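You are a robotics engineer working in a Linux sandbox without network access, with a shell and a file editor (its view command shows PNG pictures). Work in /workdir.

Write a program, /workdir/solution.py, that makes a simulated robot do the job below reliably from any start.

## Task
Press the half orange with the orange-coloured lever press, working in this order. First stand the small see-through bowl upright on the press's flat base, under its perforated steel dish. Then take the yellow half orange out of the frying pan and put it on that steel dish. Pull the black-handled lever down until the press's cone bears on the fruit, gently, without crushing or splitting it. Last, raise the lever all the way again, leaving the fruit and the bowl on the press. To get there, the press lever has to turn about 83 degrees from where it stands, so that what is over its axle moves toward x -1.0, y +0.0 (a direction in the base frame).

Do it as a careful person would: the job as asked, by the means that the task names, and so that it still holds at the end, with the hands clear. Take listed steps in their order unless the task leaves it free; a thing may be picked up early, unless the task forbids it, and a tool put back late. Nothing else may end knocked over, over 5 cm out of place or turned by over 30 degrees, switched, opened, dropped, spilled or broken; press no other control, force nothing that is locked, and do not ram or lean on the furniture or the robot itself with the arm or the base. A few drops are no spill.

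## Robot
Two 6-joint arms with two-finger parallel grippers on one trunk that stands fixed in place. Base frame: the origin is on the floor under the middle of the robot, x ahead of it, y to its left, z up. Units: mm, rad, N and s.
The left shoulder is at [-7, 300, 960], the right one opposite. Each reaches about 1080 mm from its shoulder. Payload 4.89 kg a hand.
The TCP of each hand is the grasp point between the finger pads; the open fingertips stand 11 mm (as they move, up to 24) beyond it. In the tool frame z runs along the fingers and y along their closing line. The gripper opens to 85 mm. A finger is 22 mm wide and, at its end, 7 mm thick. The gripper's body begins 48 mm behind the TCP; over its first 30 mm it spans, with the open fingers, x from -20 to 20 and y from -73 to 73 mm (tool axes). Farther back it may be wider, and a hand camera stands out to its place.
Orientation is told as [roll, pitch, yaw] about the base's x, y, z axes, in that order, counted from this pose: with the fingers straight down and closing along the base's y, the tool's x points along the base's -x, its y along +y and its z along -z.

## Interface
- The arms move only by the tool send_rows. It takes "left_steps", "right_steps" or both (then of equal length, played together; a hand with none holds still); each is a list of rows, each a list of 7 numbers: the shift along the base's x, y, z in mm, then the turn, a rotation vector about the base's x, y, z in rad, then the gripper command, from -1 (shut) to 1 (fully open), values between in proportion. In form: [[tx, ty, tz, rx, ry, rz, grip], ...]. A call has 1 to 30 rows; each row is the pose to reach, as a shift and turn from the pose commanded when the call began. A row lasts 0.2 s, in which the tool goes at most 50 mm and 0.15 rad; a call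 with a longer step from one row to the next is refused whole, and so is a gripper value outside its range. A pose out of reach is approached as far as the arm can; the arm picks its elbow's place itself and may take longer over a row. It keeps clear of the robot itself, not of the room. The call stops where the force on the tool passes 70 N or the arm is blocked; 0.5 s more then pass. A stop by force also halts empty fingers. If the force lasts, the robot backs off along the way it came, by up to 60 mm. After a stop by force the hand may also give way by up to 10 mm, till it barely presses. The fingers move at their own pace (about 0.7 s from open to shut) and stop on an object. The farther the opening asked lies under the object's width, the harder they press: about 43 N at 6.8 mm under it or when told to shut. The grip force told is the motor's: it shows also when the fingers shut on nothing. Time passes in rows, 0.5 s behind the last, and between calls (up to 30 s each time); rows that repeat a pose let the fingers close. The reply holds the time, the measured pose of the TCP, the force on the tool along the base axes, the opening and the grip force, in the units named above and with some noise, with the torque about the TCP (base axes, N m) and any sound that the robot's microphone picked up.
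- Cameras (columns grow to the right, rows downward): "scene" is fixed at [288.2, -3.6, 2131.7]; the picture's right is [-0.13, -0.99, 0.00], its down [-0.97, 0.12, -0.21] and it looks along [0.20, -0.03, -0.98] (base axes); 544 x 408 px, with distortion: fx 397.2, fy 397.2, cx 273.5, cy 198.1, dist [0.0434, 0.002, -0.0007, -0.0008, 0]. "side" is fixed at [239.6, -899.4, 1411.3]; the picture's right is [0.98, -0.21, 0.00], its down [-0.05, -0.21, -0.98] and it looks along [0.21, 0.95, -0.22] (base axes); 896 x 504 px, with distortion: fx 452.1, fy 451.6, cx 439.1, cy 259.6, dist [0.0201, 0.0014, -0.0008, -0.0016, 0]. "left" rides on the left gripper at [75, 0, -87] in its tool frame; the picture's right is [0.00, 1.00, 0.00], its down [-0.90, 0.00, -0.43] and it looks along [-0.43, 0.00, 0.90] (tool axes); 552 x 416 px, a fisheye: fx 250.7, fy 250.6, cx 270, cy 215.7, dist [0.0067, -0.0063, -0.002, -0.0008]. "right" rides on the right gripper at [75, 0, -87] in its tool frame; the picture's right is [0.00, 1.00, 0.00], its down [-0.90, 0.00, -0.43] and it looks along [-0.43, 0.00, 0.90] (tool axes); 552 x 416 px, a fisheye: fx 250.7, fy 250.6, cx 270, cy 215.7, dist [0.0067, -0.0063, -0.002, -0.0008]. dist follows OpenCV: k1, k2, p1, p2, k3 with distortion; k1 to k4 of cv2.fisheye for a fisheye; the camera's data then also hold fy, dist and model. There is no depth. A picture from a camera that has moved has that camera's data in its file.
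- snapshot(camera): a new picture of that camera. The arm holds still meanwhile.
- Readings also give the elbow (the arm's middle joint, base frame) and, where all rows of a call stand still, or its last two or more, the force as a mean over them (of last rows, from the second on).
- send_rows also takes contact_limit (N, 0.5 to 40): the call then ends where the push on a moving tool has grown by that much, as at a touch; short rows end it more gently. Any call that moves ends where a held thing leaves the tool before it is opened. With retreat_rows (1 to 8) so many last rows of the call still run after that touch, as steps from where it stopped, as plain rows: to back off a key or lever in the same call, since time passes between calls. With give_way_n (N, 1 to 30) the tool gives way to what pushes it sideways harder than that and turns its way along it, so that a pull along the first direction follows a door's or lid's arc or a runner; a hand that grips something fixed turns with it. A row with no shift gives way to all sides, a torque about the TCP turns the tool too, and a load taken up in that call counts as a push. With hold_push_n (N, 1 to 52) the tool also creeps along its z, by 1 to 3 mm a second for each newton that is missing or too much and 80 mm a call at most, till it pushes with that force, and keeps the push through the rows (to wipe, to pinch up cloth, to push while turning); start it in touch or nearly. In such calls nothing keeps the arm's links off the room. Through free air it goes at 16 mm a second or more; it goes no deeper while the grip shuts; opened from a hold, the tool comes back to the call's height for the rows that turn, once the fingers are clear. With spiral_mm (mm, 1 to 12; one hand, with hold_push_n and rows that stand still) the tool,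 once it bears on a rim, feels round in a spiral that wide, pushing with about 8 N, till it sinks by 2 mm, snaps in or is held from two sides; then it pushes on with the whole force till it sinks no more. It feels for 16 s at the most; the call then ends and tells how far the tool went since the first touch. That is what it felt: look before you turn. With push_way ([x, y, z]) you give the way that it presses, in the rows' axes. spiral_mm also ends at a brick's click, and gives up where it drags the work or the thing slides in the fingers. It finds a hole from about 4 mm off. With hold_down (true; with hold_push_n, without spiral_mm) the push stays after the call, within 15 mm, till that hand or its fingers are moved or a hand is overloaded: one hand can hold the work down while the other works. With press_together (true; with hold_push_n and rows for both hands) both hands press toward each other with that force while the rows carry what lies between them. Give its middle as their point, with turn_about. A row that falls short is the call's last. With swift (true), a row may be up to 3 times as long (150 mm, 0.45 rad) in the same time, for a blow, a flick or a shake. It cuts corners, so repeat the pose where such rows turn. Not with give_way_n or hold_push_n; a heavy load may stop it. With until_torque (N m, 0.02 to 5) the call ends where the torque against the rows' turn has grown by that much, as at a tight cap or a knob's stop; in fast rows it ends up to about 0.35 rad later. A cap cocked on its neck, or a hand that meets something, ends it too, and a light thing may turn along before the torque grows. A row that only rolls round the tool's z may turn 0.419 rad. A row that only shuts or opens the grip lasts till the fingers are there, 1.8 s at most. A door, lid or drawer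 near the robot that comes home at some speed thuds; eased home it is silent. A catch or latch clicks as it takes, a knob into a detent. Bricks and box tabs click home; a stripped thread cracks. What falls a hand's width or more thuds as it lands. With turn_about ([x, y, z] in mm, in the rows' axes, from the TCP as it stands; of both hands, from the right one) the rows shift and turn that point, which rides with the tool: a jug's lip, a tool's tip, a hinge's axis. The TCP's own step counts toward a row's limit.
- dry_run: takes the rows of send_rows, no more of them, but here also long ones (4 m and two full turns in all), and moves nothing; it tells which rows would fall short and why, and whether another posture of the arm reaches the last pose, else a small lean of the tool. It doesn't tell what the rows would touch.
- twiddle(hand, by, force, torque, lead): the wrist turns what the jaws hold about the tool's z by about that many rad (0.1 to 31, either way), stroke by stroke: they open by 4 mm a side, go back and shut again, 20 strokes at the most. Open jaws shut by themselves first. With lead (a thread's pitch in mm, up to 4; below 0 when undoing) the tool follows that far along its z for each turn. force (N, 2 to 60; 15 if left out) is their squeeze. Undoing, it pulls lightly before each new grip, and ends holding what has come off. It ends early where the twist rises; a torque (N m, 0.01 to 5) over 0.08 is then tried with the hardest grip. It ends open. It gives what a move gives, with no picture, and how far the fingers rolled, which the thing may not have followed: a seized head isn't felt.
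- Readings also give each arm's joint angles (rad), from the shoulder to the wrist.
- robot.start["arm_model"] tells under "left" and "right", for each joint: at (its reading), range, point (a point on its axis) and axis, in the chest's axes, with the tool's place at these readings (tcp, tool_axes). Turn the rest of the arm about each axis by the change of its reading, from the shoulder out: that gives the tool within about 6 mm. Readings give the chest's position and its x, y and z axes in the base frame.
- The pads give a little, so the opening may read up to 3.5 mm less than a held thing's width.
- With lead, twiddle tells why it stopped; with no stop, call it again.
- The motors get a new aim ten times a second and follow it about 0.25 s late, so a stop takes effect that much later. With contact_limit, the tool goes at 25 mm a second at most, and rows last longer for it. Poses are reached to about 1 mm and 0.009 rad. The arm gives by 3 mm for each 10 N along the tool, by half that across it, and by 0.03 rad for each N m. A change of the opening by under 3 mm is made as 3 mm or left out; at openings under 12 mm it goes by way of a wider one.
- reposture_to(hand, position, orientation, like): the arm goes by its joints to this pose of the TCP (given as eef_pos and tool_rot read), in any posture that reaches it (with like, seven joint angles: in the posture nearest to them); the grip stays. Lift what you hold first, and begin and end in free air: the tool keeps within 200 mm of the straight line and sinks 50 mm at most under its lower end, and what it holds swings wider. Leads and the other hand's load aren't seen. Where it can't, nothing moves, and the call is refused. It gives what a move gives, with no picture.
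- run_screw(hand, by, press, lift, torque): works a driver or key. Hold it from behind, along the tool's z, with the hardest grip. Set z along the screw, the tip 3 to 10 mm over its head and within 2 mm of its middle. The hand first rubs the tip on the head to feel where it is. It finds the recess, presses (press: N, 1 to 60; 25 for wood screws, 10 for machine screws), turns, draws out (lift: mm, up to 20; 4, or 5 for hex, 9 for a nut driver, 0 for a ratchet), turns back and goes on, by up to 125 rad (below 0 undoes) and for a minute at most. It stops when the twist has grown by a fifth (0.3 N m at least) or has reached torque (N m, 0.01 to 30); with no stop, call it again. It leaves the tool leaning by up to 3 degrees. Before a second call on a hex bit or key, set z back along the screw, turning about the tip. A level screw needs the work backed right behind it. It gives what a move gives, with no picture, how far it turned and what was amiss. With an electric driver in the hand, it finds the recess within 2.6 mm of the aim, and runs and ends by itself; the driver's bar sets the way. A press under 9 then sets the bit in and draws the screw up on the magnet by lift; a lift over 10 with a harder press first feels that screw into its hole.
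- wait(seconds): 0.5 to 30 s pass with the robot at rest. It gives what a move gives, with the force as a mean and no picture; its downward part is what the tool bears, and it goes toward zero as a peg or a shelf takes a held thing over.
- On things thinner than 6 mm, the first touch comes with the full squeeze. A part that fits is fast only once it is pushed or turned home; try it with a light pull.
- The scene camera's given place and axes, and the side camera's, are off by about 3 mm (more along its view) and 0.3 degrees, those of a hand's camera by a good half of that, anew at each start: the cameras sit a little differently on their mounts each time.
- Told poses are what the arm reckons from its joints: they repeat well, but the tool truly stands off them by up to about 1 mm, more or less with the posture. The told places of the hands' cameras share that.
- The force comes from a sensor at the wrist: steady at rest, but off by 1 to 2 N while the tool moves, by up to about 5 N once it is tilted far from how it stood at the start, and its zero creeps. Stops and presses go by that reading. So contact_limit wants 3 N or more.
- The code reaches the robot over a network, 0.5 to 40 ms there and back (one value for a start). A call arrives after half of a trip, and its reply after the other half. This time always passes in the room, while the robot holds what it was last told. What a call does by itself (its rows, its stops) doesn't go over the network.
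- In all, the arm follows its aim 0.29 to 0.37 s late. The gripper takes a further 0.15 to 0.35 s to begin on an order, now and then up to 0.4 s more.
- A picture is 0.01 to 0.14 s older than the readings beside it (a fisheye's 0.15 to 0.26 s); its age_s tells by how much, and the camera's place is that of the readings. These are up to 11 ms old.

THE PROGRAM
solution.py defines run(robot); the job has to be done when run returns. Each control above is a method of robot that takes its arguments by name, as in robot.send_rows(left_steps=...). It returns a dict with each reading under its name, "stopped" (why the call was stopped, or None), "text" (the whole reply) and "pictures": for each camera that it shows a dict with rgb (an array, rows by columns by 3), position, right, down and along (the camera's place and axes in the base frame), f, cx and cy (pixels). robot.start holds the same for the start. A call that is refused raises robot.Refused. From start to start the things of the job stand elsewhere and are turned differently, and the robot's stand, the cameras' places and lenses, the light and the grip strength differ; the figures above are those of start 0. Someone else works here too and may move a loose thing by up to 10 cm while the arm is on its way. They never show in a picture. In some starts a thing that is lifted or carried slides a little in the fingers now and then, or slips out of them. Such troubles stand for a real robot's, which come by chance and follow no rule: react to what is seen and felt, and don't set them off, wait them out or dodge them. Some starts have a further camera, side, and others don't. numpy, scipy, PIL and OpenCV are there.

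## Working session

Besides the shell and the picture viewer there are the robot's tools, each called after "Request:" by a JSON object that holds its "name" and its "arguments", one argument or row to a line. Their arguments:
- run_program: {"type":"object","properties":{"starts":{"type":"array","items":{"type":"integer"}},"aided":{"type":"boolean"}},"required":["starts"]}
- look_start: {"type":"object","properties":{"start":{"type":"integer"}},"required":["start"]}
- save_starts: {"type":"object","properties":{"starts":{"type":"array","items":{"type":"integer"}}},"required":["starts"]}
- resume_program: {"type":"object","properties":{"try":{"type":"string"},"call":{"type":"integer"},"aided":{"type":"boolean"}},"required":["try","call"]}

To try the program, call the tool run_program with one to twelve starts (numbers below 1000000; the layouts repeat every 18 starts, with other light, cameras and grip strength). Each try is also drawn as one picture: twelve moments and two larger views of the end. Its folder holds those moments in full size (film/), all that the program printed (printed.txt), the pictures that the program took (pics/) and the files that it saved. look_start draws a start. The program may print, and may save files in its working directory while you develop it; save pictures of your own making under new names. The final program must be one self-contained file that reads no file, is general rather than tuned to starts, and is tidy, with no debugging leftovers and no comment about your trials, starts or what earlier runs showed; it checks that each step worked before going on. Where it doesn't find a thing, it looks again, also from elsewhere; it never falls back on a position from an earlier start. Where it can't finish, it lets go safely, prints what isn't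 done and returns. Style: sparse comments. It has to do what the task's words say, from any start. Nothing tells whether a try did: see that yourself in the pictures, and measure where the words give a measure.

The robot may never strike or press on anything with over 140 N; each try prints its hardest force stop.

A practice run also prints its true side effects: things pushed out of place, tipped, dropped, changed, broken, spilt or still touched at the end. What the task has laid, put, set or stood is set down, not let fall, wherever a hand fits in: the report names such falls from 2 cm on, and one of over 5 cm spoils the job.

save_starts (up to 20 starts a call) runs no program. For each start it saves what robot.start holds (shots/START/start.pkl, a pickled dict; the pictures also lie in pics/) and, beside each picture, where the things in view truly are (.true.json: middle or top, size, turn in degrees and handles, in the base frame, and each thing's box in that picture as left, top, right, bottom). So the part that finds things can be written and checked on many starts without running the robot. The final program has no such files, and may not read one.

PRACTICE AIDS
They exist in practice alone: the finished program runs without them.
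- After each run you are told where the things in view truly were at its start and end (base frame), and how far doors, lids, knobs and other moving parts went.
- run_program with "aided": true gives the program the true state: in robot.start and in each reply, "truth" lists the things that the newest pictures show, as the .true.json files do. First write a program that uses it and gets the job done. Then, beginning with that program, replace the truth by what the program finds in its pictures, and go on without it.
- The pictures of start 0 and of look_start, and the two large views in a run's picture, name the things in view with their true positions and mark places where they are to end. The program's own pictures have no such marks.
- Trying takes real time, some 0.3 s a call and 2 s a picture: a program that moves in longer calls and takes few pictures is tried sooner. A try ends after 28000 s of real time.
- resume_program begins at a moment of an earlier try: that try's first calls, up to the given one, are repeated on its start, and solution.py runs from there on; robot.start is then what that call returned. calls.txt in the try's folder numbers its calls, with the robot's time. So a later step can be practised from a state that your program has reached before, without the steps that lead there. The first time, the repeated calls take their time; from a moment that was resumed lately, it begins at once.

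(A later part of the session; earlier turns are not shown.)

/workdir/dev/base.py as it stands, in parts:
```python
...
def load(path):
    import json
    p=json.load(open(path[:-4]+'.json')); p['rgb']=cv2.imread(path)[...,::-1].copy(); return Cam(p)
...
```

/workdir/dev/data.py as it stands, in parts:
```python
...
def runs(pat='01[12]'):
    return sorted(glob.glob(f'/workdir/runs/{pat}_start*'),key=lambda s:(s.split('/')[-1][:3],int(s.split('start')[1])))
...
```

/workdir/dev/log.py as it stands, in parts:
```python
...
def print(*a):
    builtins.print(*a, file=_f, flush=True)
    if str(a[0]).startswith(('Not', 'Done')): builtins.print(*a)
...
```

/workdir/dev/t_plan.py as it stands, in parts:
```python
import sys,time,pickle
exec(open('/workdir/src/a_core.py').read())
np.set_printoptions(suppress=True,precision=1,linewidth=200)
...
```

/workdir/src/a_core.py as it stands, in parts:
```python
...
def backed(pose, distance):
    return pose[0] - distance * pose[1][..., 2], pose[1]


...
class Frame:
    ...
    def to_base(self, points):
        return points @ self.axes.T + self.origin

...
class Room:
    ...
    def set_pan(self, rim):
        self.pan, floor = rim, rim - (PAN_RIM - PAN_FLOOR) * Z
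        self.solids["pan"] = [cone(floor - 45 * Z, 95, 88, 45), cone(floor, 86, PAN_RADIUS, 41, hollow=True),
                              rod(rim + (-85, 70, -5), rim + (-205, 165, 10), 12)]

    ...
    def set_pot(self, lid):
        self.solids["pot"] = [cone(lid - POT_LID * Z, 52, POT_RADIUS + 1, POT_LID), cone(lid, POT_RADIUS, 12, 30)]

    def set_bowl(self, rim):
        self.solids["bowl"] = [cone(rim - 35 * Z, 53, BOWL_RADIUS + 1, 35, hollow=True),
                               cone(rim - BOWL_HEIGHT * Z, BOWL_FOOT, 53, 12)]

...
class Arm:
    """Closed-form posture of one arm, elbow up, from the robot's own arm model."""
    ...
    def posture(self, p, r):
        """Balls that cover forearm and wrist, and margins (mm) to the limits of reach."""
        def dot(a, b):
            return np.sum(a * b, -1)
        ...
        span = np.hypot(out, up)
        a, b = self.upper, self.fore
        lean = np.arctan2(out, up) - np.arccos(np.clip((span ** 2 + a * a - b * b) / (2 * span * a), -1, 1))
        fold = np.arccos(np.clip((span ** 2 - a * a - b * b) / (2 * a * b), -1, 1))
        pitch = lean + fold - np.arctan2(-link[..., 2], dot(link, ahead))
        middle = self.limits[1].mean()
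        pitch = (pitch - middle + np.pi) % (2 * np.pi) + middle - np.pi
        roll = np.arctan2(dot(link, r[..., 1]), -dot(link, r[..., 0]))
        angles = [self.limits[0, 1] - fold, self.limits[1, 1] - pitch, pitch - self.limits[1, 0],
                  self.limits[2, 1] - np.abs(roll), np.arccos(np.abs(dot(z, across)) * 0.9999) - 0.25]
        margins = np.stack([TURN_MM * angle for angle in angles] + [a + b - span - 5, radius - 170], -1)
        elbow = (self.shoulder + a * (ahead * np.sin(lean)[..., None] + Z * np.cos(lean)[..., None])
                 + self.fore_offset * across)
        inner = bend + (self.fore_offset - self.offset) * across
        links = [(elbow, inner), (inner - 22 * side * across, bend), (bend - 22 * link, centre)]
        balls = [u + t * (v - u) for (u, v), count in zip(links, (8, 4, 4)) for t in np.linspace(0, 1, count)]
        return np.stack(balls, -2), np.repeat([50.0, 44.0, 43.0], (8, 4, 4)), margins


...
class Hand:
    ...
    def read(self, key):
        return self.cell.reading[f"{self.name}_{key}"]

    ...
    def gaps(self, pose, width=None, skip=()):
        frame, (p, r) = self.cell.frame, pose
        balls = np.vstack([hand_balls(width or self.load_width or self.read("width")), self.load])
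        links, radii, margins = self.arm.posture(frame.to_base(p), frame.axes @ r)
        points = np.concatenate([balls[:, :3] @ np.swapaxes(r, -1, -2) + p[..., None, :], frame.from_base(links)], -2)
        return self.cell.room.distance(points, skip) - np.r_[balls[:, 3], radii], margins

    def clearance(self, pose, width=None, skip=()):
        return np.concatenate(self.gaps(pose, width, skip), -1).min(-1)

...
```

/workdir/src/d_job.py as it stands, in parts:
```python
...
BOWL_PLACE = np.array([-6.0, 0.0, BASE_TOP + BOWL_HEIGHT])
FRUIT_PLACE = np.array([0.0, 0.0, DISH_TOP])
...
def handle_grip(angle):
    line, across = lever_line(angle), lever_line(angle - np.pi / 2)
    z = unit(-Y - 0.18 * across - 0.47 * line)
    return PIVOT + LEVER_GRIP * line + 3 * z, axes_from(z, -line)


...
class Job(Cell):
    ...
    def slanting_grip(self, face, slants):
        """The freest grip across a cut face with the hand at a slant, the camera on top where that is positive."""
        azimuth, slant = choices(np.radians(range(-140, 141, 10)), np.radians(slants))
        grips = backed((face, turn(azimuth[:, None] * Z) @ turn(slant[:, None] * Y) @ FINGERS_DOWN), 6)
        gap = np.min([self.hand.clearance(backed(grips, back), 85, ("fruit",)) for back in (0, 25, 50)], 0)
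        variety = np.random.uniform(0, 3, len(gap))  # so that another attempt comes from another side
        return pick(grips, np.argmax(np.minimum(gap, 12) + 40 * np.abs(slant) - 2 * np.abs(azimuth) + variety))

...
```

```bash
cd /workdir && python - <<'E'
p='src/a_core.py'; s=open(p).read()
s=s.replace('''        angles = [self.limits[0, 1] - fold, self.limits[1, 1] - pitch, pitch - self.limits[1, 0],
                  self.limits[2, 1] - np.abs(roll), np.arccos(np.abs(dot(z, across)) * 0.9999) - 0.25]
''','''        crook = np.arccos(0.9999 * side * dot(z, across))
        angles = [self.limits[0, 1] - fold, self.limits[1, 1] - pitch, pitch - self.limits[1, 0],
                  self.limits[2, 1] - np.abs(roll), crook - 0.25, 2.5 - crook]
''')
open(p,'w').write(s)
E
cat > dev/t_self2.py <<'E'
exec(open('/workdir/dev/data.py').read())
start=pickle.load(open(sorted(glob.glob('shots/*/start.pkl'))[0],'rb'))
arms={n:Arm(start,n) for n in ('left','right')}; out={}
for d in runs('02[24]')+runs('048')+runs('052'):
    for l in pickle.load(open(d+'/log.pkl','rb')):
        fr=Frame(*l['frame']); p,r=l['pose']; m=arms[l['camera']].posture(fr.to_base(p),fr.axes@r)[2]
        out.setdefault((l['camera'],l['who']),[]).append(m[4]/200+0.25)
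for k,v in out.items(): print(k,len(v),round(min(v),2),round(max(v),2))
class R: pass
R.start=start
for org in ((490,-110,860),(490,-160,860),(590,-160,860),(540,-210,860),(540,-160,860),(640,-160,860)):
    j=Job(R); j.frame=Frame(org,0); j.room.set_pan(np.array([110,275,170.])); j.room.set_bowl(BOWL_PLACE); j.room.set_pot(np.array([282,-35,67.]))
    g=backed(j.slanting_grip(FRUIT_PLACE+42*Z,(-80,-85,-90)),-7)
    lv=[j.hand.gaps(handle_grip(a))[1][4]/200+0.25 for a in (1.7,1,0.15)]
    print(org,g[1][:,2],[j.hand.clearance(backed(g,b),76).round() for b in (0,38,70)],j.hand.gaps(g)[1][5].round(),np.round(lv,2))
E
python dev/t_self2.py
```

```text
('right', 'survey') 39 0.56 0.79
('left', 'survey') 39 1.71 1.76
('left', 'find_bowl') 123 0.94 2.15
('left', 'reach_bowl') 45 1.26 1.73
('left', 'find_fruit') 132 1.44 1.8
('left', 'take_fruit') 53 1.56 1.58
('left', 'carry_fruit') 39 1.57 1.58
('right', 'press') 40 0.56 0.79
('right', 'find_lever') 80 0.56 0.79
(490, -110, 860) [ 1.  -0.2 -0. ] [np.float64(22.0), np.float64(23.0), np.float64(13.0)] 33.0 [0.6 0.9 1.1]
(490, -160, 860) [ 0.9 -0.3 -0. ] [np.float64(7.0), np.float64(29.0), np.float64(35.0)] 70.0 [0.7 1.  1.2]
(590, -160, 860) [ 1.  -0.2 -0. ] [np.float64(22.0), np.float64(29.0), np.float64(34.0)] 50.0 [0.6 0.9 1.1]
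(540, -210, 860) [ 1.  -0.2 -0. ] [np.float64(22.0), np.float64(18.0), np.float64(10.0)] 27.0 [0.7 1.  1.2]
(540, -160, 860) [ 1.  -0.2 -0. ] [np.float64(22.0), np.float64(28.0), np.float64(19.0)] 37.0 [0.7 1.  1.2]
(640, -160, 860) [ 0.9 -0.5 -0. ] [np.float64(15.0), np.float64(29.0), np.float64(35.0)] 158.0 [0.6 0.9 1. ]
```

```bash
cd /workdir && cat mk.sh && ./mk.sh && wc -l solution.py && awk 'length>120' solution.py | head && python -c "import solution" && cat solution.py | sed -n 1,330p
```

```text
#!/bin/bash
# mk.sh [dev parts...]  builds solution.py from src/ plus optional dev parts
cd /workdir; cat src/?_*.py > solution.py; for p in "$@"; do cat dev/$p.py >> solution.py; done
1211 solution.py
"""Presses a half orange: bowl under the dish, fruit on the dish, lever down and up again.

Lengths are in mm. Work is done in the press frame: origin on the counter under the
middle of the dish, x toward the press's column, z up. A pose is (position, axes).
"""
import contextlib
import itertools

import cv2
import numpy as np
from scipy import ndimage, optimize
from scipy.spatial.transform import Rotation

X, Y, Z = np.eye(3)
FINGERS_DOWN = np.diag([-1.0, 1.0, -1.0])
HAND_CAMERA = np.array([75.0, 0.0, -87.0])
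TURN_MM = 200.0  # path length that counts as much as one radian

BASE_MIDDLE, BASE_HALF, BASE_TOP = np.array([13.5, 0.0, 8.3]), np.array([99.0, 73.5, 3.3]), 14.0
DISH_TOP, DISH_RADIUS = 172.0, 51.0
PIVOT = np.array([75.0, 0.0, 218.0])
LEVER_UP, LEVER_GRIP = np.radians(97.9), 230.0
BOWL_RADIUS, BOWL_FOOT, BOWL_HEIGHT = 61.0, 41.0, 47.0
BOWL_BODY = ((58.3, 7.0), (53.0, 30.0), (39.5, 46.0))  # radius and depth under the rim
FRUIT_RADIUS, FRUIT_HEIGHT = 34.0, 33.0
STOVE_TOP, PAN_FLOOR, PAN_RIM, PAN_RADIUS = 84.0, 129.0, 170.0, 111.0
POT_RADIUS, POT_LID = 59.0, 67.0


class Unfinished(Exception):
    pass


# ---------------------------------------------------------------- geometry

def norm(v):
    return np.linalg.norm(v, axis=-1)


def unit(v):
    return v / norm(v)[..., None]


def heading(angle):
    angle = np.asarray(angle, float)
    return np.stack([np.cos(angle), np.sin(angle), np.zeros_like(angle)], -1)


def ring(count):
    return heading(np.linspace(0, 2 * np.pi, count, endpoint=False))


def turn(vector):
    vector = np.asarray(vector, float)
    return Rotation.from_rotvec(vector.reshape(-1, 3)).as_matrix().reshape(vector.shape + (3,))


def turn_between(a, b):
    change = b @ np.swapaxes(a, -1, -2)
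    return Rotation.from_matrix(change.reshape(-1, 3, 3)).as_rotvec().reshape(change.shape[:-1])


def axes_from(z, x):
    z = unit(z)
    x = unit(x - z * np.sum(x * z, -1, keepdims=True))
    return np.stack([x, np.cross(z, x), z], -1)


def backed(pose, distance):
    return pose[0] - distance * pose[1][..., 2], pose[1]


def raised(pose, height):
    return pose[0] + height * Z, pose[1]


def stack(poses):
    return np.array([p for p, _ in poses]), np.array([r for _, r in poses])


def pick(poses, index):
    return poses[0][index], poses[1][index]


def leg_lengths(path):
    p, r = path
    return np.hypot(norm(np.diff(p, axis=0)), TURN_MM * norm(turn_between(r[:-1], r[1:])))


def resample(path, step, pace=1.0):
    """Poses along a path, ends included, at most step * pace apart."""
    p, r = path
    along = np.r_[0, np.cumsum(leg_lengths(path) / pace + 1e-6)]
    at = np.interp(np.linspace(0, along[-1], int(along[-1] / step) + 2), along, np.arange(len(p)))
    i = np.minimum(at.astype(int), len(p) - 2)
    part = (at - i)[:, None]
    return p[i] + part * (p[i + 1] - p[i]), turn(part * turn_between(r[i], r[i + 1])) @ r[i]


class Frame:
    def __init__(self, origin=(0.0, 0.0, 0.0), yaw=0.0):
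        self.origin, self.yaw, self.axes = np.array(origin, float), yaw, turn(yaw * Z)

    def to_base(self, points):
        return points @ self.axes.T + self.origin

    def from_base(self, points):
        return (points - self.origin) @ self.axes


def lever_line(angle):
    return np.array([-np.cos(angle), 0.0, np.sin(angle)])


# ---------------------------------------------------------------- clearance

def box(low, high):
    middle, half = np.float32([np.add(high, low), np.subtract(high, low)])[..., None] / 2

    def distance(points):
        q = np.abs(points - middle) - half
        return np.sqrt((np.maximum(q, 0) ** 2).sum(0)) + np.minimum(q.max(0), 0)
    return distance


def rod(a, b, radius):
    a, span = np.float32([a, np.subtract(b, a)])[..., None]

    def distance(points):
        q = points - a
        q = q - span * np.clip((q * span).sum(0) / ((span ** 2).sum() + 1e-6), 0, 1)
        return np.sqrt((q * q).sum(0)) - radius
    return distance


def cone(foot, r0, r1, height, hollow=False):
    """An upright truncated cone, or only its wall."""
    foot = np.float32(foot)[:, None]

    def distance(points):
        x, y, z = points - foot
        r = np.sqrt(x * x + y * y)
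        t = np.clip(((r - r0) * (r1 - r0) + z * height) / ((r1 - r0) ** 2 + height ** 2), 0, 1)
        d = (r - r0 - t * (r1 - r0)) ** 2 + (z - t * height) ** 2
        if hollow:
            return np.sqrt(d) - 2
        d = np.minimum(d, np.maximum(r - r0, 0) ** 2 + z * z)
        d = np.sqrt(np.minimum(d, np.maximum(r - r1, 0) ** 2 + (z - height) ** 2))
        return np.where((z > 0) & (z < height) & (r < r0 + z * (r1 - r0) / height), -d, d)
    return distance


class Room:
    """The press, the kitchen's fixtures around it, and the loose things as last seen."""

    def __init__(self):
        self.solids = {
            "counter": [box((-130, -105, -900), (400, 2000, 0))],
            "wall": [box((345, -2000, -900), (900, 2000, 2000))],
            "cupboards": [box((30, -2000, 680), (400, 2000, 2000))],
            "stove": [box((-66, 171, -10), (295, 900, STOVE_TOP)), box((-35, 550, 0), (265, 850, 290))],
            "base": [box((-86, -74, -10), (113, 74, BASE_TOP))],
            "column": [box((68, -17, 0), (100, 17, 231)), box((45, -12, 147), (70, 12, 170))],
            "dish": [cone((0, 0, 137), 9, DISH_RADIUS, 28), cone((0, 0, 164), 52, 52, 10),
                     rod((0, 0, 132), (0, 0, 145), 8)],
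        }
        self.pan = None
        self.set_lever(LEVER_UP)

    def set_lever(self, angle):
        line, across = lever_line(angle), lever_line(angle - np.pi / 2)
        pad = PIVOT + 76 * line + 10 * across
        self.solids["lever"] = [rod(PIVOT, PIVOT + 272 * line, 14), rod(pad - 18 * line, pad + 18 * line, 14),
                                rod(pad - 18 * Y, pad + 18 * Y, 18)]

    def set_pan(self, rim):
        self.pan, floor = rim, rim - (PAN_RIM - PAN_FLOOR) * Z
        self.solids["pan"] = [cone(floor - 45 * Z, 95, 88, 45), cone(floor, 86, PAN_RADIUS, 41, hollow=True),
                              rod(rim + (-85, 70, -5), rim + (-205, 165, 10), 12)]

    def set_pan_anywhere(self):
        self.solids["pan"] = [box((-66, 160, 0), (295, 600, PAN_RIM + 20))]

    def set_pot(self, lid):
        self.solids["pot"] = [cone(lid - POT_LID * Z, 52, POT_RADIUS + 1, POT_LID), cone(lid, POT_RADIUS, 12, 30)]

    def set_bowl(self, rim):
        self.solids["bowl"] = [cone(rim - 35 * Z, 53, BOWL_RADIUS + 1, 35, hollow=True),
                               cone(rim - BOWL_HEIGHT * Z, BOWL_FOOT, 53, 12)]

    def set_fruit(self, face):
        self.solids["fruit"] = [rod(face, face, FRUIT_RADIUS)]

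    def distance(self, points, skip=()):
        flat = np.ascontiguousarray(np.float32(points).reshape(-1, 3).T)
        nearest = np.full(flat.shape[1], 1e3, np.float32)
        for name, parts in self.solids.items():
            for part in parts if name not in skip else ():
                np.minimum(nearest, part(flat), out=nearest)
        return nearest.reshape(points.shape[:-1])

    def in_sight(self, eye, points, skip=()):
        return self.distance(np.linspace(points, eye, 40)[2:], skip).min(0) > 2

    def floor(self, point):
        """The height of the top surface under a point."""
        x, y, z = point
        if self.pan is not None and norm((point - self.pan)[:2]) < PAN_RADIUS:
            return PAN_FLOOR
        if np.hypot(x, y) < DISH_RADIUS and z > DISH_TOP:
            return DISH_TOP
        if (np.abs(point - BASE_MIDDLE) < BASE_HALF)[:2].all():
            return BASE_TOP
        return STOVE_TOP if x > -66 and y > 171 else 0


def fingertip(width):
    return 24 - 13 * (width / 85) ** 2.5


def hand_balls(width):
    """Balls (x, y, z, radius) in the tool frame that cover the gripper and its camera."""
    tip = fingertip(width)
    balls = [(0, 0, z, 39) for z in range(-125, -290, -20)]
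    for side in (-1, 1):
        root = np.array([side * (width / 2 + 14), tip - 44])
        knuckle = np.array([side * (48 + 0.16 * width), 0.12 * width - 72])
        for x in (-7, 7):
            balls += [(x, side * (width / 2 + 4), tip - back, 4) for back in (4, 14, 24, 34)]
            balls += [(x, *link, 10) for link in np.linspace(root, knuckle, 4)]
        balls += [(0, 35 * side, -75, 20), (0, 12 * side, -66, 20), (86, 8 * side, -93, 14), (74, 8 * side, -101, 14),
                  (55, 5 * side, -112, 9), (-44, 8 * side, -87, 11), (-44, 8 * side, -106, 11)]
    return np.array(balls, float)


class Arm:
    """Closed-form posture of one arm, elbow up, from the robot's own arm model."""

    def __init__(self, start, name):
        model, chest = start["arm_model"][name], np.array(start["chest position"])
        point, axis = np.array(model["point"]) + chest, np.array(model["axis"])
        self.shoulder, self.limits = point[0], np.array(model["range"])[[3, 4, 6]]
        self.fore_offset, self.offset = (point[4:6] - point[0]) @ axis[1]
        self.upper, self.fore = norm(np.cross(point[[3, 4]] - point[[1, 3]], axis[1]))
        self.wrist = abs((point[6] - point[5]) @ axis[5])
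        self.tool = (np.array(model["tcp"]) + chest - point[5]) @ np.array(model["tool_axes"][2])

    def posture(self, p, r):
        """Balls that cover forearm and wrist, and margins (mm) to the limits of reach."""
        def dot(a, b):
            return np.sum(a * b, -1)
        z, side = r[..., 2], np.sign(self.offset)
        centre = p - self.tool * z
        reach = centre - self.shoulder
        radius = norm(reach[..., :2])
        swing = np.arctan2(reach[..., 1], reach[..., 0]) - np.arcsin(np.clip(self.offset / radius, -1, 1))
        ahead, across = heading(swing), heading(swing + np.pi / 2)
        link = unit(np.cross(z, across))
        bend = centre - self.wrist * link
        out, up = dot(bend - self.shoulder, ahead), (bend - self.shoulder)[..., 2]
        span = np.hypot(out, up)
        a, b = self.upper, self.fore
        lean = np.arctan2(out, up) - np.arccos(np.clip((span ** 2 + a * a - b * b) / (2 * span * a), -1, 1))
        fold = np.arccos(np.clip((span ** 2 - a * a - b * b) / (2 * a * b), -1, 1))
        pitch = lean + fold - np.arctan2(-link[..., 2], dot(link, ahead))
        middle = self.limits[1].mean()
        pitch = (pitch - middle + np.pi) % (2 * np.pi) + middle - np.pi
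        roll = np.arctan2(dot(link, r[..., 1]), -dot(link, r[..., 0]))
        crook = np.arccos(0.9999 * side * dot(z, across))
        angles = [self.limits[0, 1] - fold, self.limits[1, 1] - pitch, pitch - self.limits[1, 0],
                  self.limits[2, 1] - np.abs(roll), crook - 0.25, 2.5 - crook]
        margins = np.stack([TURN_MM * angle for angle in angles] + [a + b - span - 5, radius - 170], -1)
        elbow = (self.shoulder + a * (ahead * np.sin(lean)[..., None] + Z * np.cos(lean)[..., None])
                 + self.fore_offset * across)
        inner = bend + (self.fore_offset - self.offset) * across
        links = [(elbow, inner), (inner - 22 * side * across, bend), (bend - 22 * link, centre)]
        balls = [u + t * (v - u) for (u, v), count in zip(links, (8, 4, 4)) for t in np.linspace(0, 1, count)]
        return np.stack(balls, -2), np.repeat([50.0, 44.0, 43.0], (8, 4, 4)), margins


# ---------------------------------------------------------------- motion

class Hand:
    def __init__(self, cell, name):
        self.cell, self.name, self.side = cell, name, 1 if name == "left" else -1
        self.arm = Arm(cell.reading, name)
        self.opening = min(self.read("width"), 85.0)
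        self.load, self.load_width = np.zeros((0, 4)), None

    @contextlib.contextmanager
    def carrying(self, name, balls, width=None):
        """Counts a thing as part of the hand and not of the room."""
        solid = self.cell.room.solids.pop(name)
        self.load, self.load_width = balls, width
        try:
            yield
        finally:
            self.load, self.load_width = balls[:0], None
            self.cell.room.solids[name] = solid

    def read(self, key):
        return self.cell.reading[f"{self.name}_{key}"]

    @property
    def pose(self):
        frame = self.cell.frame
        axes = Rotation.from_euler("xyz", self.read("tool_rot")).as_matrix() @ FINGERS_DOWN
        return frame.from_base(np.array(self.read("eef_pos"))), frame.axes.T @ axes

    @property
    def force(self):
        mean = self.cell.reading.get(f"{self.name}_mean force", self.read("contact_force"))
        return np.array(mean) @ self.cell.frame.axes

    def gaps(self, pose, width=None, skip=()):
        frame, (p, r) = self.cell.frame, pose
        balls = np.vstack([hand_balls(width or self.load_width or self.read("width")), self.load])
        links, radii, margins = self.arm.posture(frame.to_base(p), frame.axes @ r)
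        points = np.concatenate([balls[:, :3] @ np.swapaxes(r, -1, -2) + p[..., None, :], frame.from_base(links)], -2)
        return self.cell.room.distance(points, skip) - np.r_[balls[:, 3], radii], margins

    def clearance(self, pose, width=None, skip=()):
        return np.concatenate(self.gaps(pose, width, skip), -1).min(-1)

    def relax(self, path, wish):
        """Bends a path away from obstacles and joint limits, keeping its ends."""
        p, r = path
        probes = np.vstack([np.zeros(6), 0.5 * np.eye(6)])[:, None]
        legs = np.hstack([np.diff(p, axis=0), TURN_MM * turn_between(r[:-1], r[1:])])
```

```bash
cd /workdir && sed -n 330,760p solution.py
```

```text
        def bent(change):
            return p[1:-1] + change[..., :3], turn(change[..., 3:] / TURN_MM) @ r[1:-1]

        def cost(flat):
            change = flat.reshape(-1, 6)
            pose = bent(change + probes)
            depth = -np.concatenate(self.gaps(pose), -1) / 8
            costs = (np.exp(np.minimum(depth, 1)) * np.maximum(depth, 1)).sum(-1) + (wish(pose) if wish else 0)
            steps = legs + np.diff(np.pad(change, ((1, 1), (0, 0))), axis=0)
            slope = (costs[1:] - costs[0]).T / 0.5 - 0.006 * np.diff(steps, axis=0)
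            return costs[0].sum() + 0.003 * np.sum(steps ** 2), slope.ravel()

        best = optimize.minimize(cost, np.zeros(6 * (len(p) - 2)), jac=True, method="L-BFGS-B",
                                 options={"maxfun": 90, "ftol": 1e-4})
        inner = bent(best.x.reshape(-1, 6))
        return np.vstack([p[:1], inner[0], p[-1:]]), np.vstack([r[:1], inner[1], r[-1:]])

    def plan(self, start, goal, via=(), wish=None):
        over = [raised(pose, max(300 - pose[0][2], 0)) for pose in (backed(start, 30), backed(goal, 30))]
        hub = np.array([-140.0, 150.0 * self.side, 340.0]), FINGERS_DOWN
        best, most = None, -7.0
        for detour in (via, over, [over[0], hub, over[1]]):
            path = resample(stack([start, *detour, goal]), 18)
            if len(path[0]) > 2 and (wish or self.clearance(path).min() < 45):
                path = self.relax(path, wish)
            path = resample(path, 5)
            gap = self.clearance(path)
            slope = 0.6 * np.arange(len(gap)) - 2
            spare = np.min(gap - np.minimum(np.minimum(gap[0] + slope, gap[-1] + slope[::-1]), 9))
            if spare > most and gap[-1] > 0:
                best, most = path, spare
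            if most >= 0:
                break
        return best

    def send(self, rows, **options):
        """Sends rows (shift and turn in the press frame); tells why they stopped, if they did."""
        rows = (np.reshape(rows, (-1, 2, 3)) @ self.cell.frame.axes.T).reshape(-1, 6)
        steps = [[*map(float, row), float(self.opening / 42.5 - 1)] for row in rows]
        self.cell.reading = self.cell.robot.send_rows(**{f"{self.name}_steps": steps}, **options)
        return self.cell.reading["stopped"]

    def play(self, path, step, touch=None, pace=1.0):
        """Runs along a path that starts at the hand; True if it came to the end."""
        p, r = resample(path, step, pace)
        p, r = np.vstack([p, p[-1:]]), np.vstack([r, r[-1:]])
        options = {"contact_limit": touch} if touch else {}
        for first in range(0, len(p) - 2, 29):
            last = first + 30 + (first + 31 == len(p))
            rows = np.hstack([p[first + 1:last] - p[first], turn_between(r[first], r[first + 1:last])])
            if self.send(rows, **options):
                return False
        return True

    def slide(self, goal, step=5.0, touch=None):
        return self.play(stack([self.pose, goal]), step, touch)

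    def follow(self, path):
        """Runs along a planned path, feeling its way where it is narrow."""
        near = ndimage.minimum_filter1d(self.gaps(path)[0].min(-1), 7)[1:] < 25
        near = ndimage.binary_closing(np.pad(near, 8, "edge"), np.ones(9))[8:-8]
        cuts = [0, *(np.flatnonzero(np.diff(near)) + 1), len(near)]
        for first, last in zip(cuts, cuts[1:]):
            part = tuple(np.concatenate([[now], rest[first + 1:last + 1]]) for now, rest in zip(self.pose, path))
            if not self.play(part, *((10, 10) if near[first] else (14 if len(self.load) else 28,))):
                self.slide(pick(path, max(np.argmin(norm(path[0] - self.pose[0])) - 2, 0)))
                return False
        return norm(self.pose[0] - path[0][-1]) < 5

    def move(self, goal, via=(), wish=None):
        path = self.plan(self.pose, goal, via, wish)
        return path is not None and self.follow(path)

    def grip(self, width):
        self.opening = float(np.clip(width, 0, 85))
        if self.send(np.zeros((3, 6))):
            self.send(np.zeros((3, 6)))


# ---------------------------------------------------------------- pictures

class View:
    """A picture and its camera, placed in a given frame."""

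    def __init__(self, picture, frame):
        self.picture = picture
        self.rgb = np.float32(picture["rgb"]) / 255
        self.eye = frame.from_base(np.array(picture["position"], float))
        u, _, v = np.linalg.svd(np.array([picture[key] for key in ("right", "down", "along")], float))
        self.axes = u @ v @ frame.axes
        self.focus = np.array([picture["f"], picture.get("fy", picture["f"])])
        self.centre = np.array([picture["cx"], picture["cy"]])
        self.dist = np.r_[np.ravel(picture.get("dist", [])), np.zeros(5)]
        self.fisheye = picture.get("model") == "fisheye"

    def project(self, points):
        x, y, z = np.moveaxis((points - self.eye) @ self.axes.T, -1, 0)
        k = self.dist
        if self.fisheye:
            r = np.hypot(x, y) + 1e-9
            angle = np.minimum(np.arctan2(r, z), 1.6)
            gain = angle * np.polyval([k[3], k[2], k[1], k[0], 1], angle ** 2) / r
            u, v = x * gain, y * gain
        else:
            x, y = x / np.maximum(z, 1), y / np.maximum(z, 1)
            r2 = np.minimum(x * x + y * y, 2)
            gain = np.polyval([k[4], k[1], k[0], 1], r2)
            u = x * gain + 2 * k[2] * x * y + k[3] * (r2 + 2 * x * x)
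            v = y * gain + 2 * k[3] * x * y + k[2] * (r2 + 2 * y * y)
        return np.stack([u, v], -1) * self.focus + self.centre

    def ray(self, pixel):
        aim = pixel = np.asarray(pixel, float)
        for _ in range(5):
            flat = (aim - self.centre) / self.focus
            r = norm(flat)[..., None] + 1e-9
            way = unit(np.concatenate([flat, r / np.tan(r) if self.fisheye else r / r], -1)) @ self.axes
            aim = aim + pixel - self.project(self.eye + 1e3 * way)
        return way

    def sample(self, image, points):
        """The image's values at a two-dimensional array of points."""
        return cv2.remap(image, np.float32(self.project(points)), None, cv2.INTER_LINEAR)

    def tinted(self, hues, saturation, value):
        hsv = cv2.cvtColor(cv2.blur(self.rgb, (3, 3)), cv2.COLOR_RGB2HSV)
        return np.float32(cv2.inRange(hsv, (hues[0], saturation, value), (hues[1], 1.0, 1.0)) > 0)


def grid(low, high, step, z):
    x, y = np.meshgrid(np.arange(low[0], high[0], step), np.arange(low[1], high[1], step), indexing="ij")
    return np.stack([x, y, np.full_like(x, z, dtype=float)], -1)


def fit_outline(views, images, outline, guess, reaches):
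    """Moves a model until its outline lies where the images fall off from inside to outside.

    outline(parameters, eye) gives points and their outward normals across the line of sight.
    Returns the parameters and the share of the outline that lies on an edge.
    """
    for reach in reaches:
        edges = []
        for view, image in zip(views, images):
            points, normals = outline(guess, view.eye)
            pixel = norm(points - view.eye) / view.focus[0]
            steps = np.arange(-4, 4.1, 0.125) * np.maximum(reach / 2, pixel)[:, None]
            profile = view.sample(image, points[:, None] + steps[..., None] * normals[:, None])
            fall = (profile[:, :-8] - profile[:, 8:]).clip(0) * np.hanning(57) ** 0.5
            peak = (fall - 0.6 * fall.max(1, keepdims=True)).clip(0) + 1e-9
            offset = np.average(steps[:, 4:-4], 1, peak)
            sharp = fall.max(1) > 0.25 * np.percentile(fall.max(1), 80) + 0.005
            edges.append((points + offset[:, None] * normals, normals * (sharp / np.maximum(pixel, 1))[:, None]))

        def misses(x):
            return np.concatenate([np.sum((outline(x, view.eye)[0] - found) * scaled, -1)
                                   for view, (found, scaled) in zip(views, edges)])

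        guess = optimize.least_squares(misses, guess, loss="cauchy", f_scale=reach / 3, max_nfev=12).x
    sharp = np.concatenate([norm(scaled) > 0 for _, scaled in edges])
    return guess, np.mean(sharp & (np.abs(misses(guess)) < 1.2))


def orange(view):
    red, green, blue = np.moveaxis(view.rgb, -1, 0)
    return np.minimum(red - blue, 2 * (red - green)).clip(0)


def press_outline(place, eye):
    frame = Frame(place[:3], place[3] / TURN_MM)
    eye = frame.from_base(eye)
    points, normals = [], []
    for out in (X, Y, -X, -Y):
        along = np.cross(Z, out)
        facing = (eye - BASE_MIDDLE - out * BASE_HALF) @ out > 0
        edge = BASE_MIDDLE + (out + (-Z if facing else Z) + np.linspace(-0.85, 0.85, 20)[:, None] * along) * BASE_HALF
        points.append(edge)
        normals.append(unit(np.cross(edge - eye, along)))
    return frame.to_base(np.vstack(points)), np.vstack(normals) @ frame.axes.T


def spot_press(pictures):
    """Votes for the orange base plate over places, heights and headings."""
    views = [View(picture, Frame()) for picture in pictures]
    masks = [view.tinted((12, 33), 0.42, 0.4) for view in views]
    cells = grid((-144, -144), (145, 145), 6, 0)
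    best, most = None, 0.7
    for z in range(700, 1010, 10):
        plane = grid((150, -700), (1100, 500), 6, z + BASE_MIDDLE[2])
        votes = sum(view.sample(mask, plane) for view, mask in zip(views, masks))
        for yaw in np.radians(range(-40, 41, 10)):
            beyond = (np.abs(cells @ turn(yaw * Z)) - BASE_HALF)[..., :2].max(-1)
            inside, around = beyond < 0, (beyond > 3) & (beyond < 27)
            score = cv2.filter2D(votes, -1, np.float32(inside / inside.sum() - around / around.sum()))
            if score.max() > most:
                most = score.max()
                best = Frame(plane.reshape(-1, 3)[score.argmax()] - turn(yaw * Z) @ BASE_MIDDLE, yaw)
    return best


def fit_press(pictures, frame):
    views = [View(picture, Frame()) for picture in pictures]
    place, share = fit_outline(views, [orange(view) for view in views], press_outline,
                               np.r_[frame.origin, frame.yaw * TURN_MM], (10, 6, 3, 2))
    return Frame(place[:3], place[3] / TURN_MM), share


def thin_lines(view, low, high, z):
    """Evidence of thin dark and thin bright lines on a level plane, for each way across them."""
    flat = view.sample(np.log(view.rgb.mean(-1) + 0.15), grid(low, high, 1, z))
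    cells = grid((-12, -12), (13, 13), 1, 0)
    lines = []
    for way in ring(48)[:24]:
        kernel = np.exp(-(cells @ way / 0.8) ** 2 - (cells @ np.cross(Z, way) / 6) ** 2)
        line = cv2.filter2D(flat, -1, np.float32(kernel / kernel.sum()))
        sides = [cv2.warpAffine(line, np.c_[np.eye(2), shift * way[1::-1]], line.shape[::-1]) for shift in (-3, 3)]
        lines.append([np.minimum(*sides) - line, line - np.maximum(*sides)])
    lines = np.clip(lines, 0, None)
    lines /= lines.max(0) + 0.015
    lines -= lines.mean(0)

    def evidence(way, bright, points):
        where = np.float32(points[..., 1::-1] - low[::-1])
        return cv2.remap(lines[way % 24, bright], where, None, cv2.INTER_LINEAR)
    return evidence


def peak(places, scores, width):
    """The best place, refined by the scores around it, and its score."""
    places, scores = places.reshape(-1, 3), scores.ravel()
    near = norm(places - places[scores.argmax()]) < width
    return np.average(places[near], 0, np.exp(12 * scores[near] / max(scores.max(), 1e-3))), scores.max()


def see_bowl(view, room):
    """The rim's middle. The bowl shows as a dark line round its near wall and a bright one on its far lip."""
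    found = []
    for low, high, floor in (((-90, -65), (300, 135), 0), ((-85, -72), (85, 73), BASE_TOP)):
        rims = grid(low, high, 2, floor + BOWL_HEIGHT)
        evidence = thin_lines(view, np.subtract(low, 90), np.add(high, 90), floor + BOWL_HEIGHT)
        toward = (view.eye - rims) * (1, 1, 0)
        radius, depth = np.transpose(BOWL_BODY)
        sunk = depth / (view.eye[2] - floor - BOWL_HEIGHT + depth)
        scores = 0
        for k, way in enumerate(ring(48)):
            widest = np.argmax((toward @ way)[..., None] * sunk + radius * (1 - sunk), -1)[..., None]
            wall = rims + toward * sunk[widest] + (radius * (1 - sunk))[widest] * way
            near = 1.5 * (toward @ way) / (norm(toward) + 1)
            scores += np.clip(0.4 + near, 0.4, 1) * evidence(k, 0, wall) / 48
            scores += np.clip(0.25 - near, 0.5, 1) * evidence(k, 1, rims + 60.2 * way) / 48
        likely = (scores > 0.09) & ((np.abs(rims - BASE_MIDDLE) < BASE_HALF)[..., :2].all(-1) == (floor > 0))
        body = rims[likely][:, None] + np.vstack([56 * ring(16), -20 * Z])
        skip = ("counter", "base", "bowl", "fruit")
        likely[likely] = ((room.distance(body, skip).min(-1) > -5)
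                          & (room.in_sight(view.eye, body[:, :16:2], skip).mean(-1) > 0.45))
        found.append(peak(rims, scores * likely, 7))
    rim, score = max(found, key=lambda item: item[1])
    return rim if score > 0.135 else None


def see_pan(view):
    """The middle of the frying pan's bright rim."""
    low, high = np.array([-30, 190]), np.array([260, 480])
    rims = grid(low, high, 2, PAN_RIM)
    evidence = thin_lines(view, low - 120, high + 120, PAN_RIM)
    rim, score = peak(rims, np.mean([evidence(k, 1, rims + PAN_RADIUS * way) for k, way in enumerate(ring(48))], 0), 7)
    return rim if score > 0.17 else None


def see_pot(views):
    plane = grid((-200, -200), (450, 300), 3, POT_LID - 12)
    votes = sum(view.sample(view.tinted((34, 47), 0.3, 0.3), plane) for view in views)
    radius = norm(grid((-78, -78), (79, 79), 3, 0))
    inside, around = radius < POT_RADIUS - 3, (radius > POT_RADIUS + 5) & (radius < 78)
    lid, score = peak(plane, cv2.filter2D(votes, -1, np.float32(inside / inside.sum() - around / around.sum())), 20)
    return lid + 12 * Z if score > 0.8 else None


def see_lever(view):
    """The angle of the lever's handle, from the orange arm that carries it."""
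    angles = np.radians(np.arange(0, 110, 0.5))
    line, across = (np.array([lever_line(angle + extra) for angle in angles])[:, None] for extra in (0, np.pi / 2))
    arm = PIVOT + np.linspace(115, 175, 16)[:, None] * line
    left, middle, right = (view.sample(orange(view), arm + side * across).mean(-1) for side in (-22, 0, 22))
    scores = (middle - np.maximum(left, right)).clip(0)
    return np.average(angles, 0, (scores - 0.6 * scores.max()).clip(0)) + 0.04 if scores.max() > 0.15 else None


def yellow(view):
    red, green, blue = np.moveaxis(view.rgb, -1, 0)
    return (green - blue - np.abs(red - green)).clip(0)


def dome_outline(eye, face, axis, swell=0.0):
    sine = min(FRUIT_RADIUS / norm(face - eye), 0.9)
    normals = (np.sqrt(1 - sine ** 2) * ring(60) - sine * Z) @ axes_from(face - eye, X + 0.1 * Y).T
    ways = unit(normals - 0.999 * axis * np.minimum(normals @ axis, 0)[:, None])
    return face + (FRUIT_RADIUS - 0.4 + swell) * ways, normals


def fruit_guesses(view, room, hues, saturation, height):
    """Rough middles of the coloured patches that have the fruit's size at a given height over some floor."""
    tinted, green = view.tinted(hues, saturation, 0.1) > 0, view.rgb[..., 1]
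    for dimmest in (0.5, 0.25):
        mask = tinted & (green > dimmest * np.percentile(np.r_[0, green[tinted]], 90))
        mask = cv2.morphologyEx(np.uint8(mask), cv2.MORPH_OPEN, np.ones((3, 3)))
        contours, _ = cv2.findContours(mask, cv2.RETR_EXTERNAL, cv2.CHAIN_APPROX_NONE)
        for contour in sorted(contours, key=cv2.contourArea, reverse=True)[:3]:
            rays = view.ray(contour[:, 0])
            way = unit(rays.mean(0))
            for floor in (PAN_FLOOR, DISH_TOP, STOVE_TOP, BASE_TOP, 0):
                distance = (floor + height - view.eye[2]) / way[2]
                middle = view.eye + distance * way
                radius = distance * np.percentile(norm(rays - way), 75)
                if 25 < radius < 44 and distance < 600 and room.floor(middle) == floor:
                    yield middle, floor


def lying(place, floor):
    """A half fruit on its cut face at x, y; a third value allows for blur at its edge."""
    return np.r_[place[:2], floor], Z, 1.2 * np.sin(place[2])


def upturned(place, floor):
    return np.r_[place[:2], floor + FRUIT_HEIGHT], -Z, 1.2 * np.sin(place[2])


def leaning(place, floor):
    """A half fruit at x, y with its low edge on the floor, tilted by two more values."""
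    tilt = np.r_[place[2:], 0] / FRUIT_RADIUS
    return np.r_[place[:2], floor + FRUIT_RADIUS * np.sin(min(norm(tilt), np.pi / 2))], turn(tilt)[:, 2]


def see_fruit(view, room):
    """The middle of the cut face and the axis of the dome."""
    image, best, most = yellow(view), None, 0.55
    models = [(lying, [0], 0.0)] + [(leaning, 24 * way[:2], 0.12) for way in ring(6)]
    guesses = fruit_guesses(view, room, (46, 72), 0.45, 12)
    for (model, extra, doubt), (middle, floor) in itertools.product(models, guesses):
        face, axis = model(np.r_[0, 0, extra], floor)[:2]
        start = middle + (view.eye - middle) * (face[2] - floor) / (view.eye[2] - middle[2]) - 10 * axis
        place, share = fit_outline([view], [image], lambda x, eye: dome_outline(eye, *model(x, floor)),
                                   np.r_[start[:2], extra], (10, 5, 2))
        face, axis = model(place, floor)[:2]
        if share - doubt > most and (model is lying or axis[2] < 0.975):
            best, most = (face, axis), share - doubt
        if most > 0.87:
            break
    return best


def see_upturned_fruit(view, room):
    """The same for a fruit that lies on its dome and shows its orange flesh, on which there may be glare."""
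    red, green, blue = np.moveaxis(view.rgb, -1, 0)
    image, best, most = (1.5 * green - blue - 0.5 * red).clip(0, 0.1), None, 0.8
    for saturation in (0.6, 0.3):
        for middle, floor in fruit_guesses(view, room, (28, 44), saturation, FRUIT_HEIGHT):
            place, share = fit_outline([view], [image], lambda x, eye: dome_outline(eye, *upturned(x, floor)),
                                       np.r_[middle[:2], 0], (12, 5, 2))
            if share > most:
                best, most = upturned(place, floor)[:2], share
    return best


def see_held_fruit(view, face):
    face, share = fit_outline([view], [yellow(view)], lambda x, eye: dome_outline(eye, x, Z), face, (12, 6, 2))
    return face if share > 0.45 else None


# ---------------------------------------------------------------- the job

BOWL_PLACE = np.array([-6.0, 0.0, BASE_TOP + BOWL_HEIGHT])
FRUIT_PLACE = np.array([0.0, 0.0, DISH_TOP])
WALL_LEAN = np.radians(15)  # lean of the fingers at which the pinched bowl hangs level
PROP_TILT = np.radians(38)  # tilt of the fruit when it leans on the pan's wall
EDGE_GRIP = fingertip(64) + 0.7  # from the TCP to the cut face of a fruit that was pinched lying flat
FRUIT_PINCH, LEVER_PUSH = 8.5, 8.0  # N
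FRUIT_STIFFNESS = 5.0  # N per mm between the pads
REST = np.array([-120.0, 120.0, 330.0]), FINGERS_DOWN
ATTEMPTS = 12


def choices(*ranges):
    return np.array(list(itertools.product(*ranges)), float).T


def rim_grip(rim, azimuth, sway, side, lean):
    azimuth, sway, side, lean = np.broadcast_arrays(azimuth, sway, side, lean)
    sway, side, lean = sway[..., None], side[..., None], lean[..., None]
    out, along = heading(azimuth), heading(azimuth + np.pi / 2)
    down = -out * np.sin(lean) - Z * np.cos(lean)
    return rim + (BOWL_RADIUS - 1) * out - 4 * Z, axes_from(down * np.cos(sway) - along * np.sin(sway), side * along)


def on_edge(spot, axes, tilt):
    """Tips a grip from above so that the fruit stands over a spot with its low edge just off the floor."""
    axes = turn(tilt * unit(np.cross(Z, axes[..., 0]))) @ axes
    return backed((spot + (FRUIT_RADIUS * np.sin(tilt) + 1) * Z, axes), EDGE_GRIP)


def handle_grip(angle):
    line, across = lever_line(angle), lever_line(angle - np.pi / 2)
    z = unit(-Y - 0.18 * across - 0.47 * line)
    return PIVOT + LEVER_GRIP * line + 3 * z, axes_from(z, -line)


class Cell:
    def __init__(self, robot):
        self.robot, self.reading = robot, robot.start
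        self.frame, self.room = Frame(), Room()
        self.hand, self.helper = Hand(self, "left"), Hand(self, "right")

    def snap(self, camera):
        return View(self.robot.snapshot(camera=camera)["pictures"][camera], self.frame)

    def look_at(self, target, size, distance, used, skip):
        """Takes a picture of a spot from a free place that is not near the used ones."""
        azimuth, rise, roll = choices(np.radians(range(0, 360, 30)), np.radians([30, 45, 60, 72, 84]),
                                      np.radians(range(0, 360, 45)))
        away = heading(azimuth) * np.cos(rise)[:, None] + Z * np.sin(rise)[:, None]
        eyes = target + distance * away
        axes = axes_from(-away, heading(roll)) @ turn(0.14 * Y)
        poses = eyes - axes @ HAND_CAMERA, axes
        sight = self.room.in_sight(eyes[::8, None], target + size * ring(12), skip).mean(-1).repeat(8)
        p, r = self.hand.pose
        travel = norm(poses[0] - p) + TURN_MM * norm(turn_between(r, axes))
        gap = self.hand.clearance(poses)
        score = 100 * sight + 25 * rise + 0.5 * np.minimum(gap, 45) - 0.04 * travel - 1e3 * (gap < 18)
        for eye in used:
            score -= 60 * np.exp(-(norm(eyes - eye) / 110) ** 2)
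        for index in np.argsort(-score)[:4]:
```

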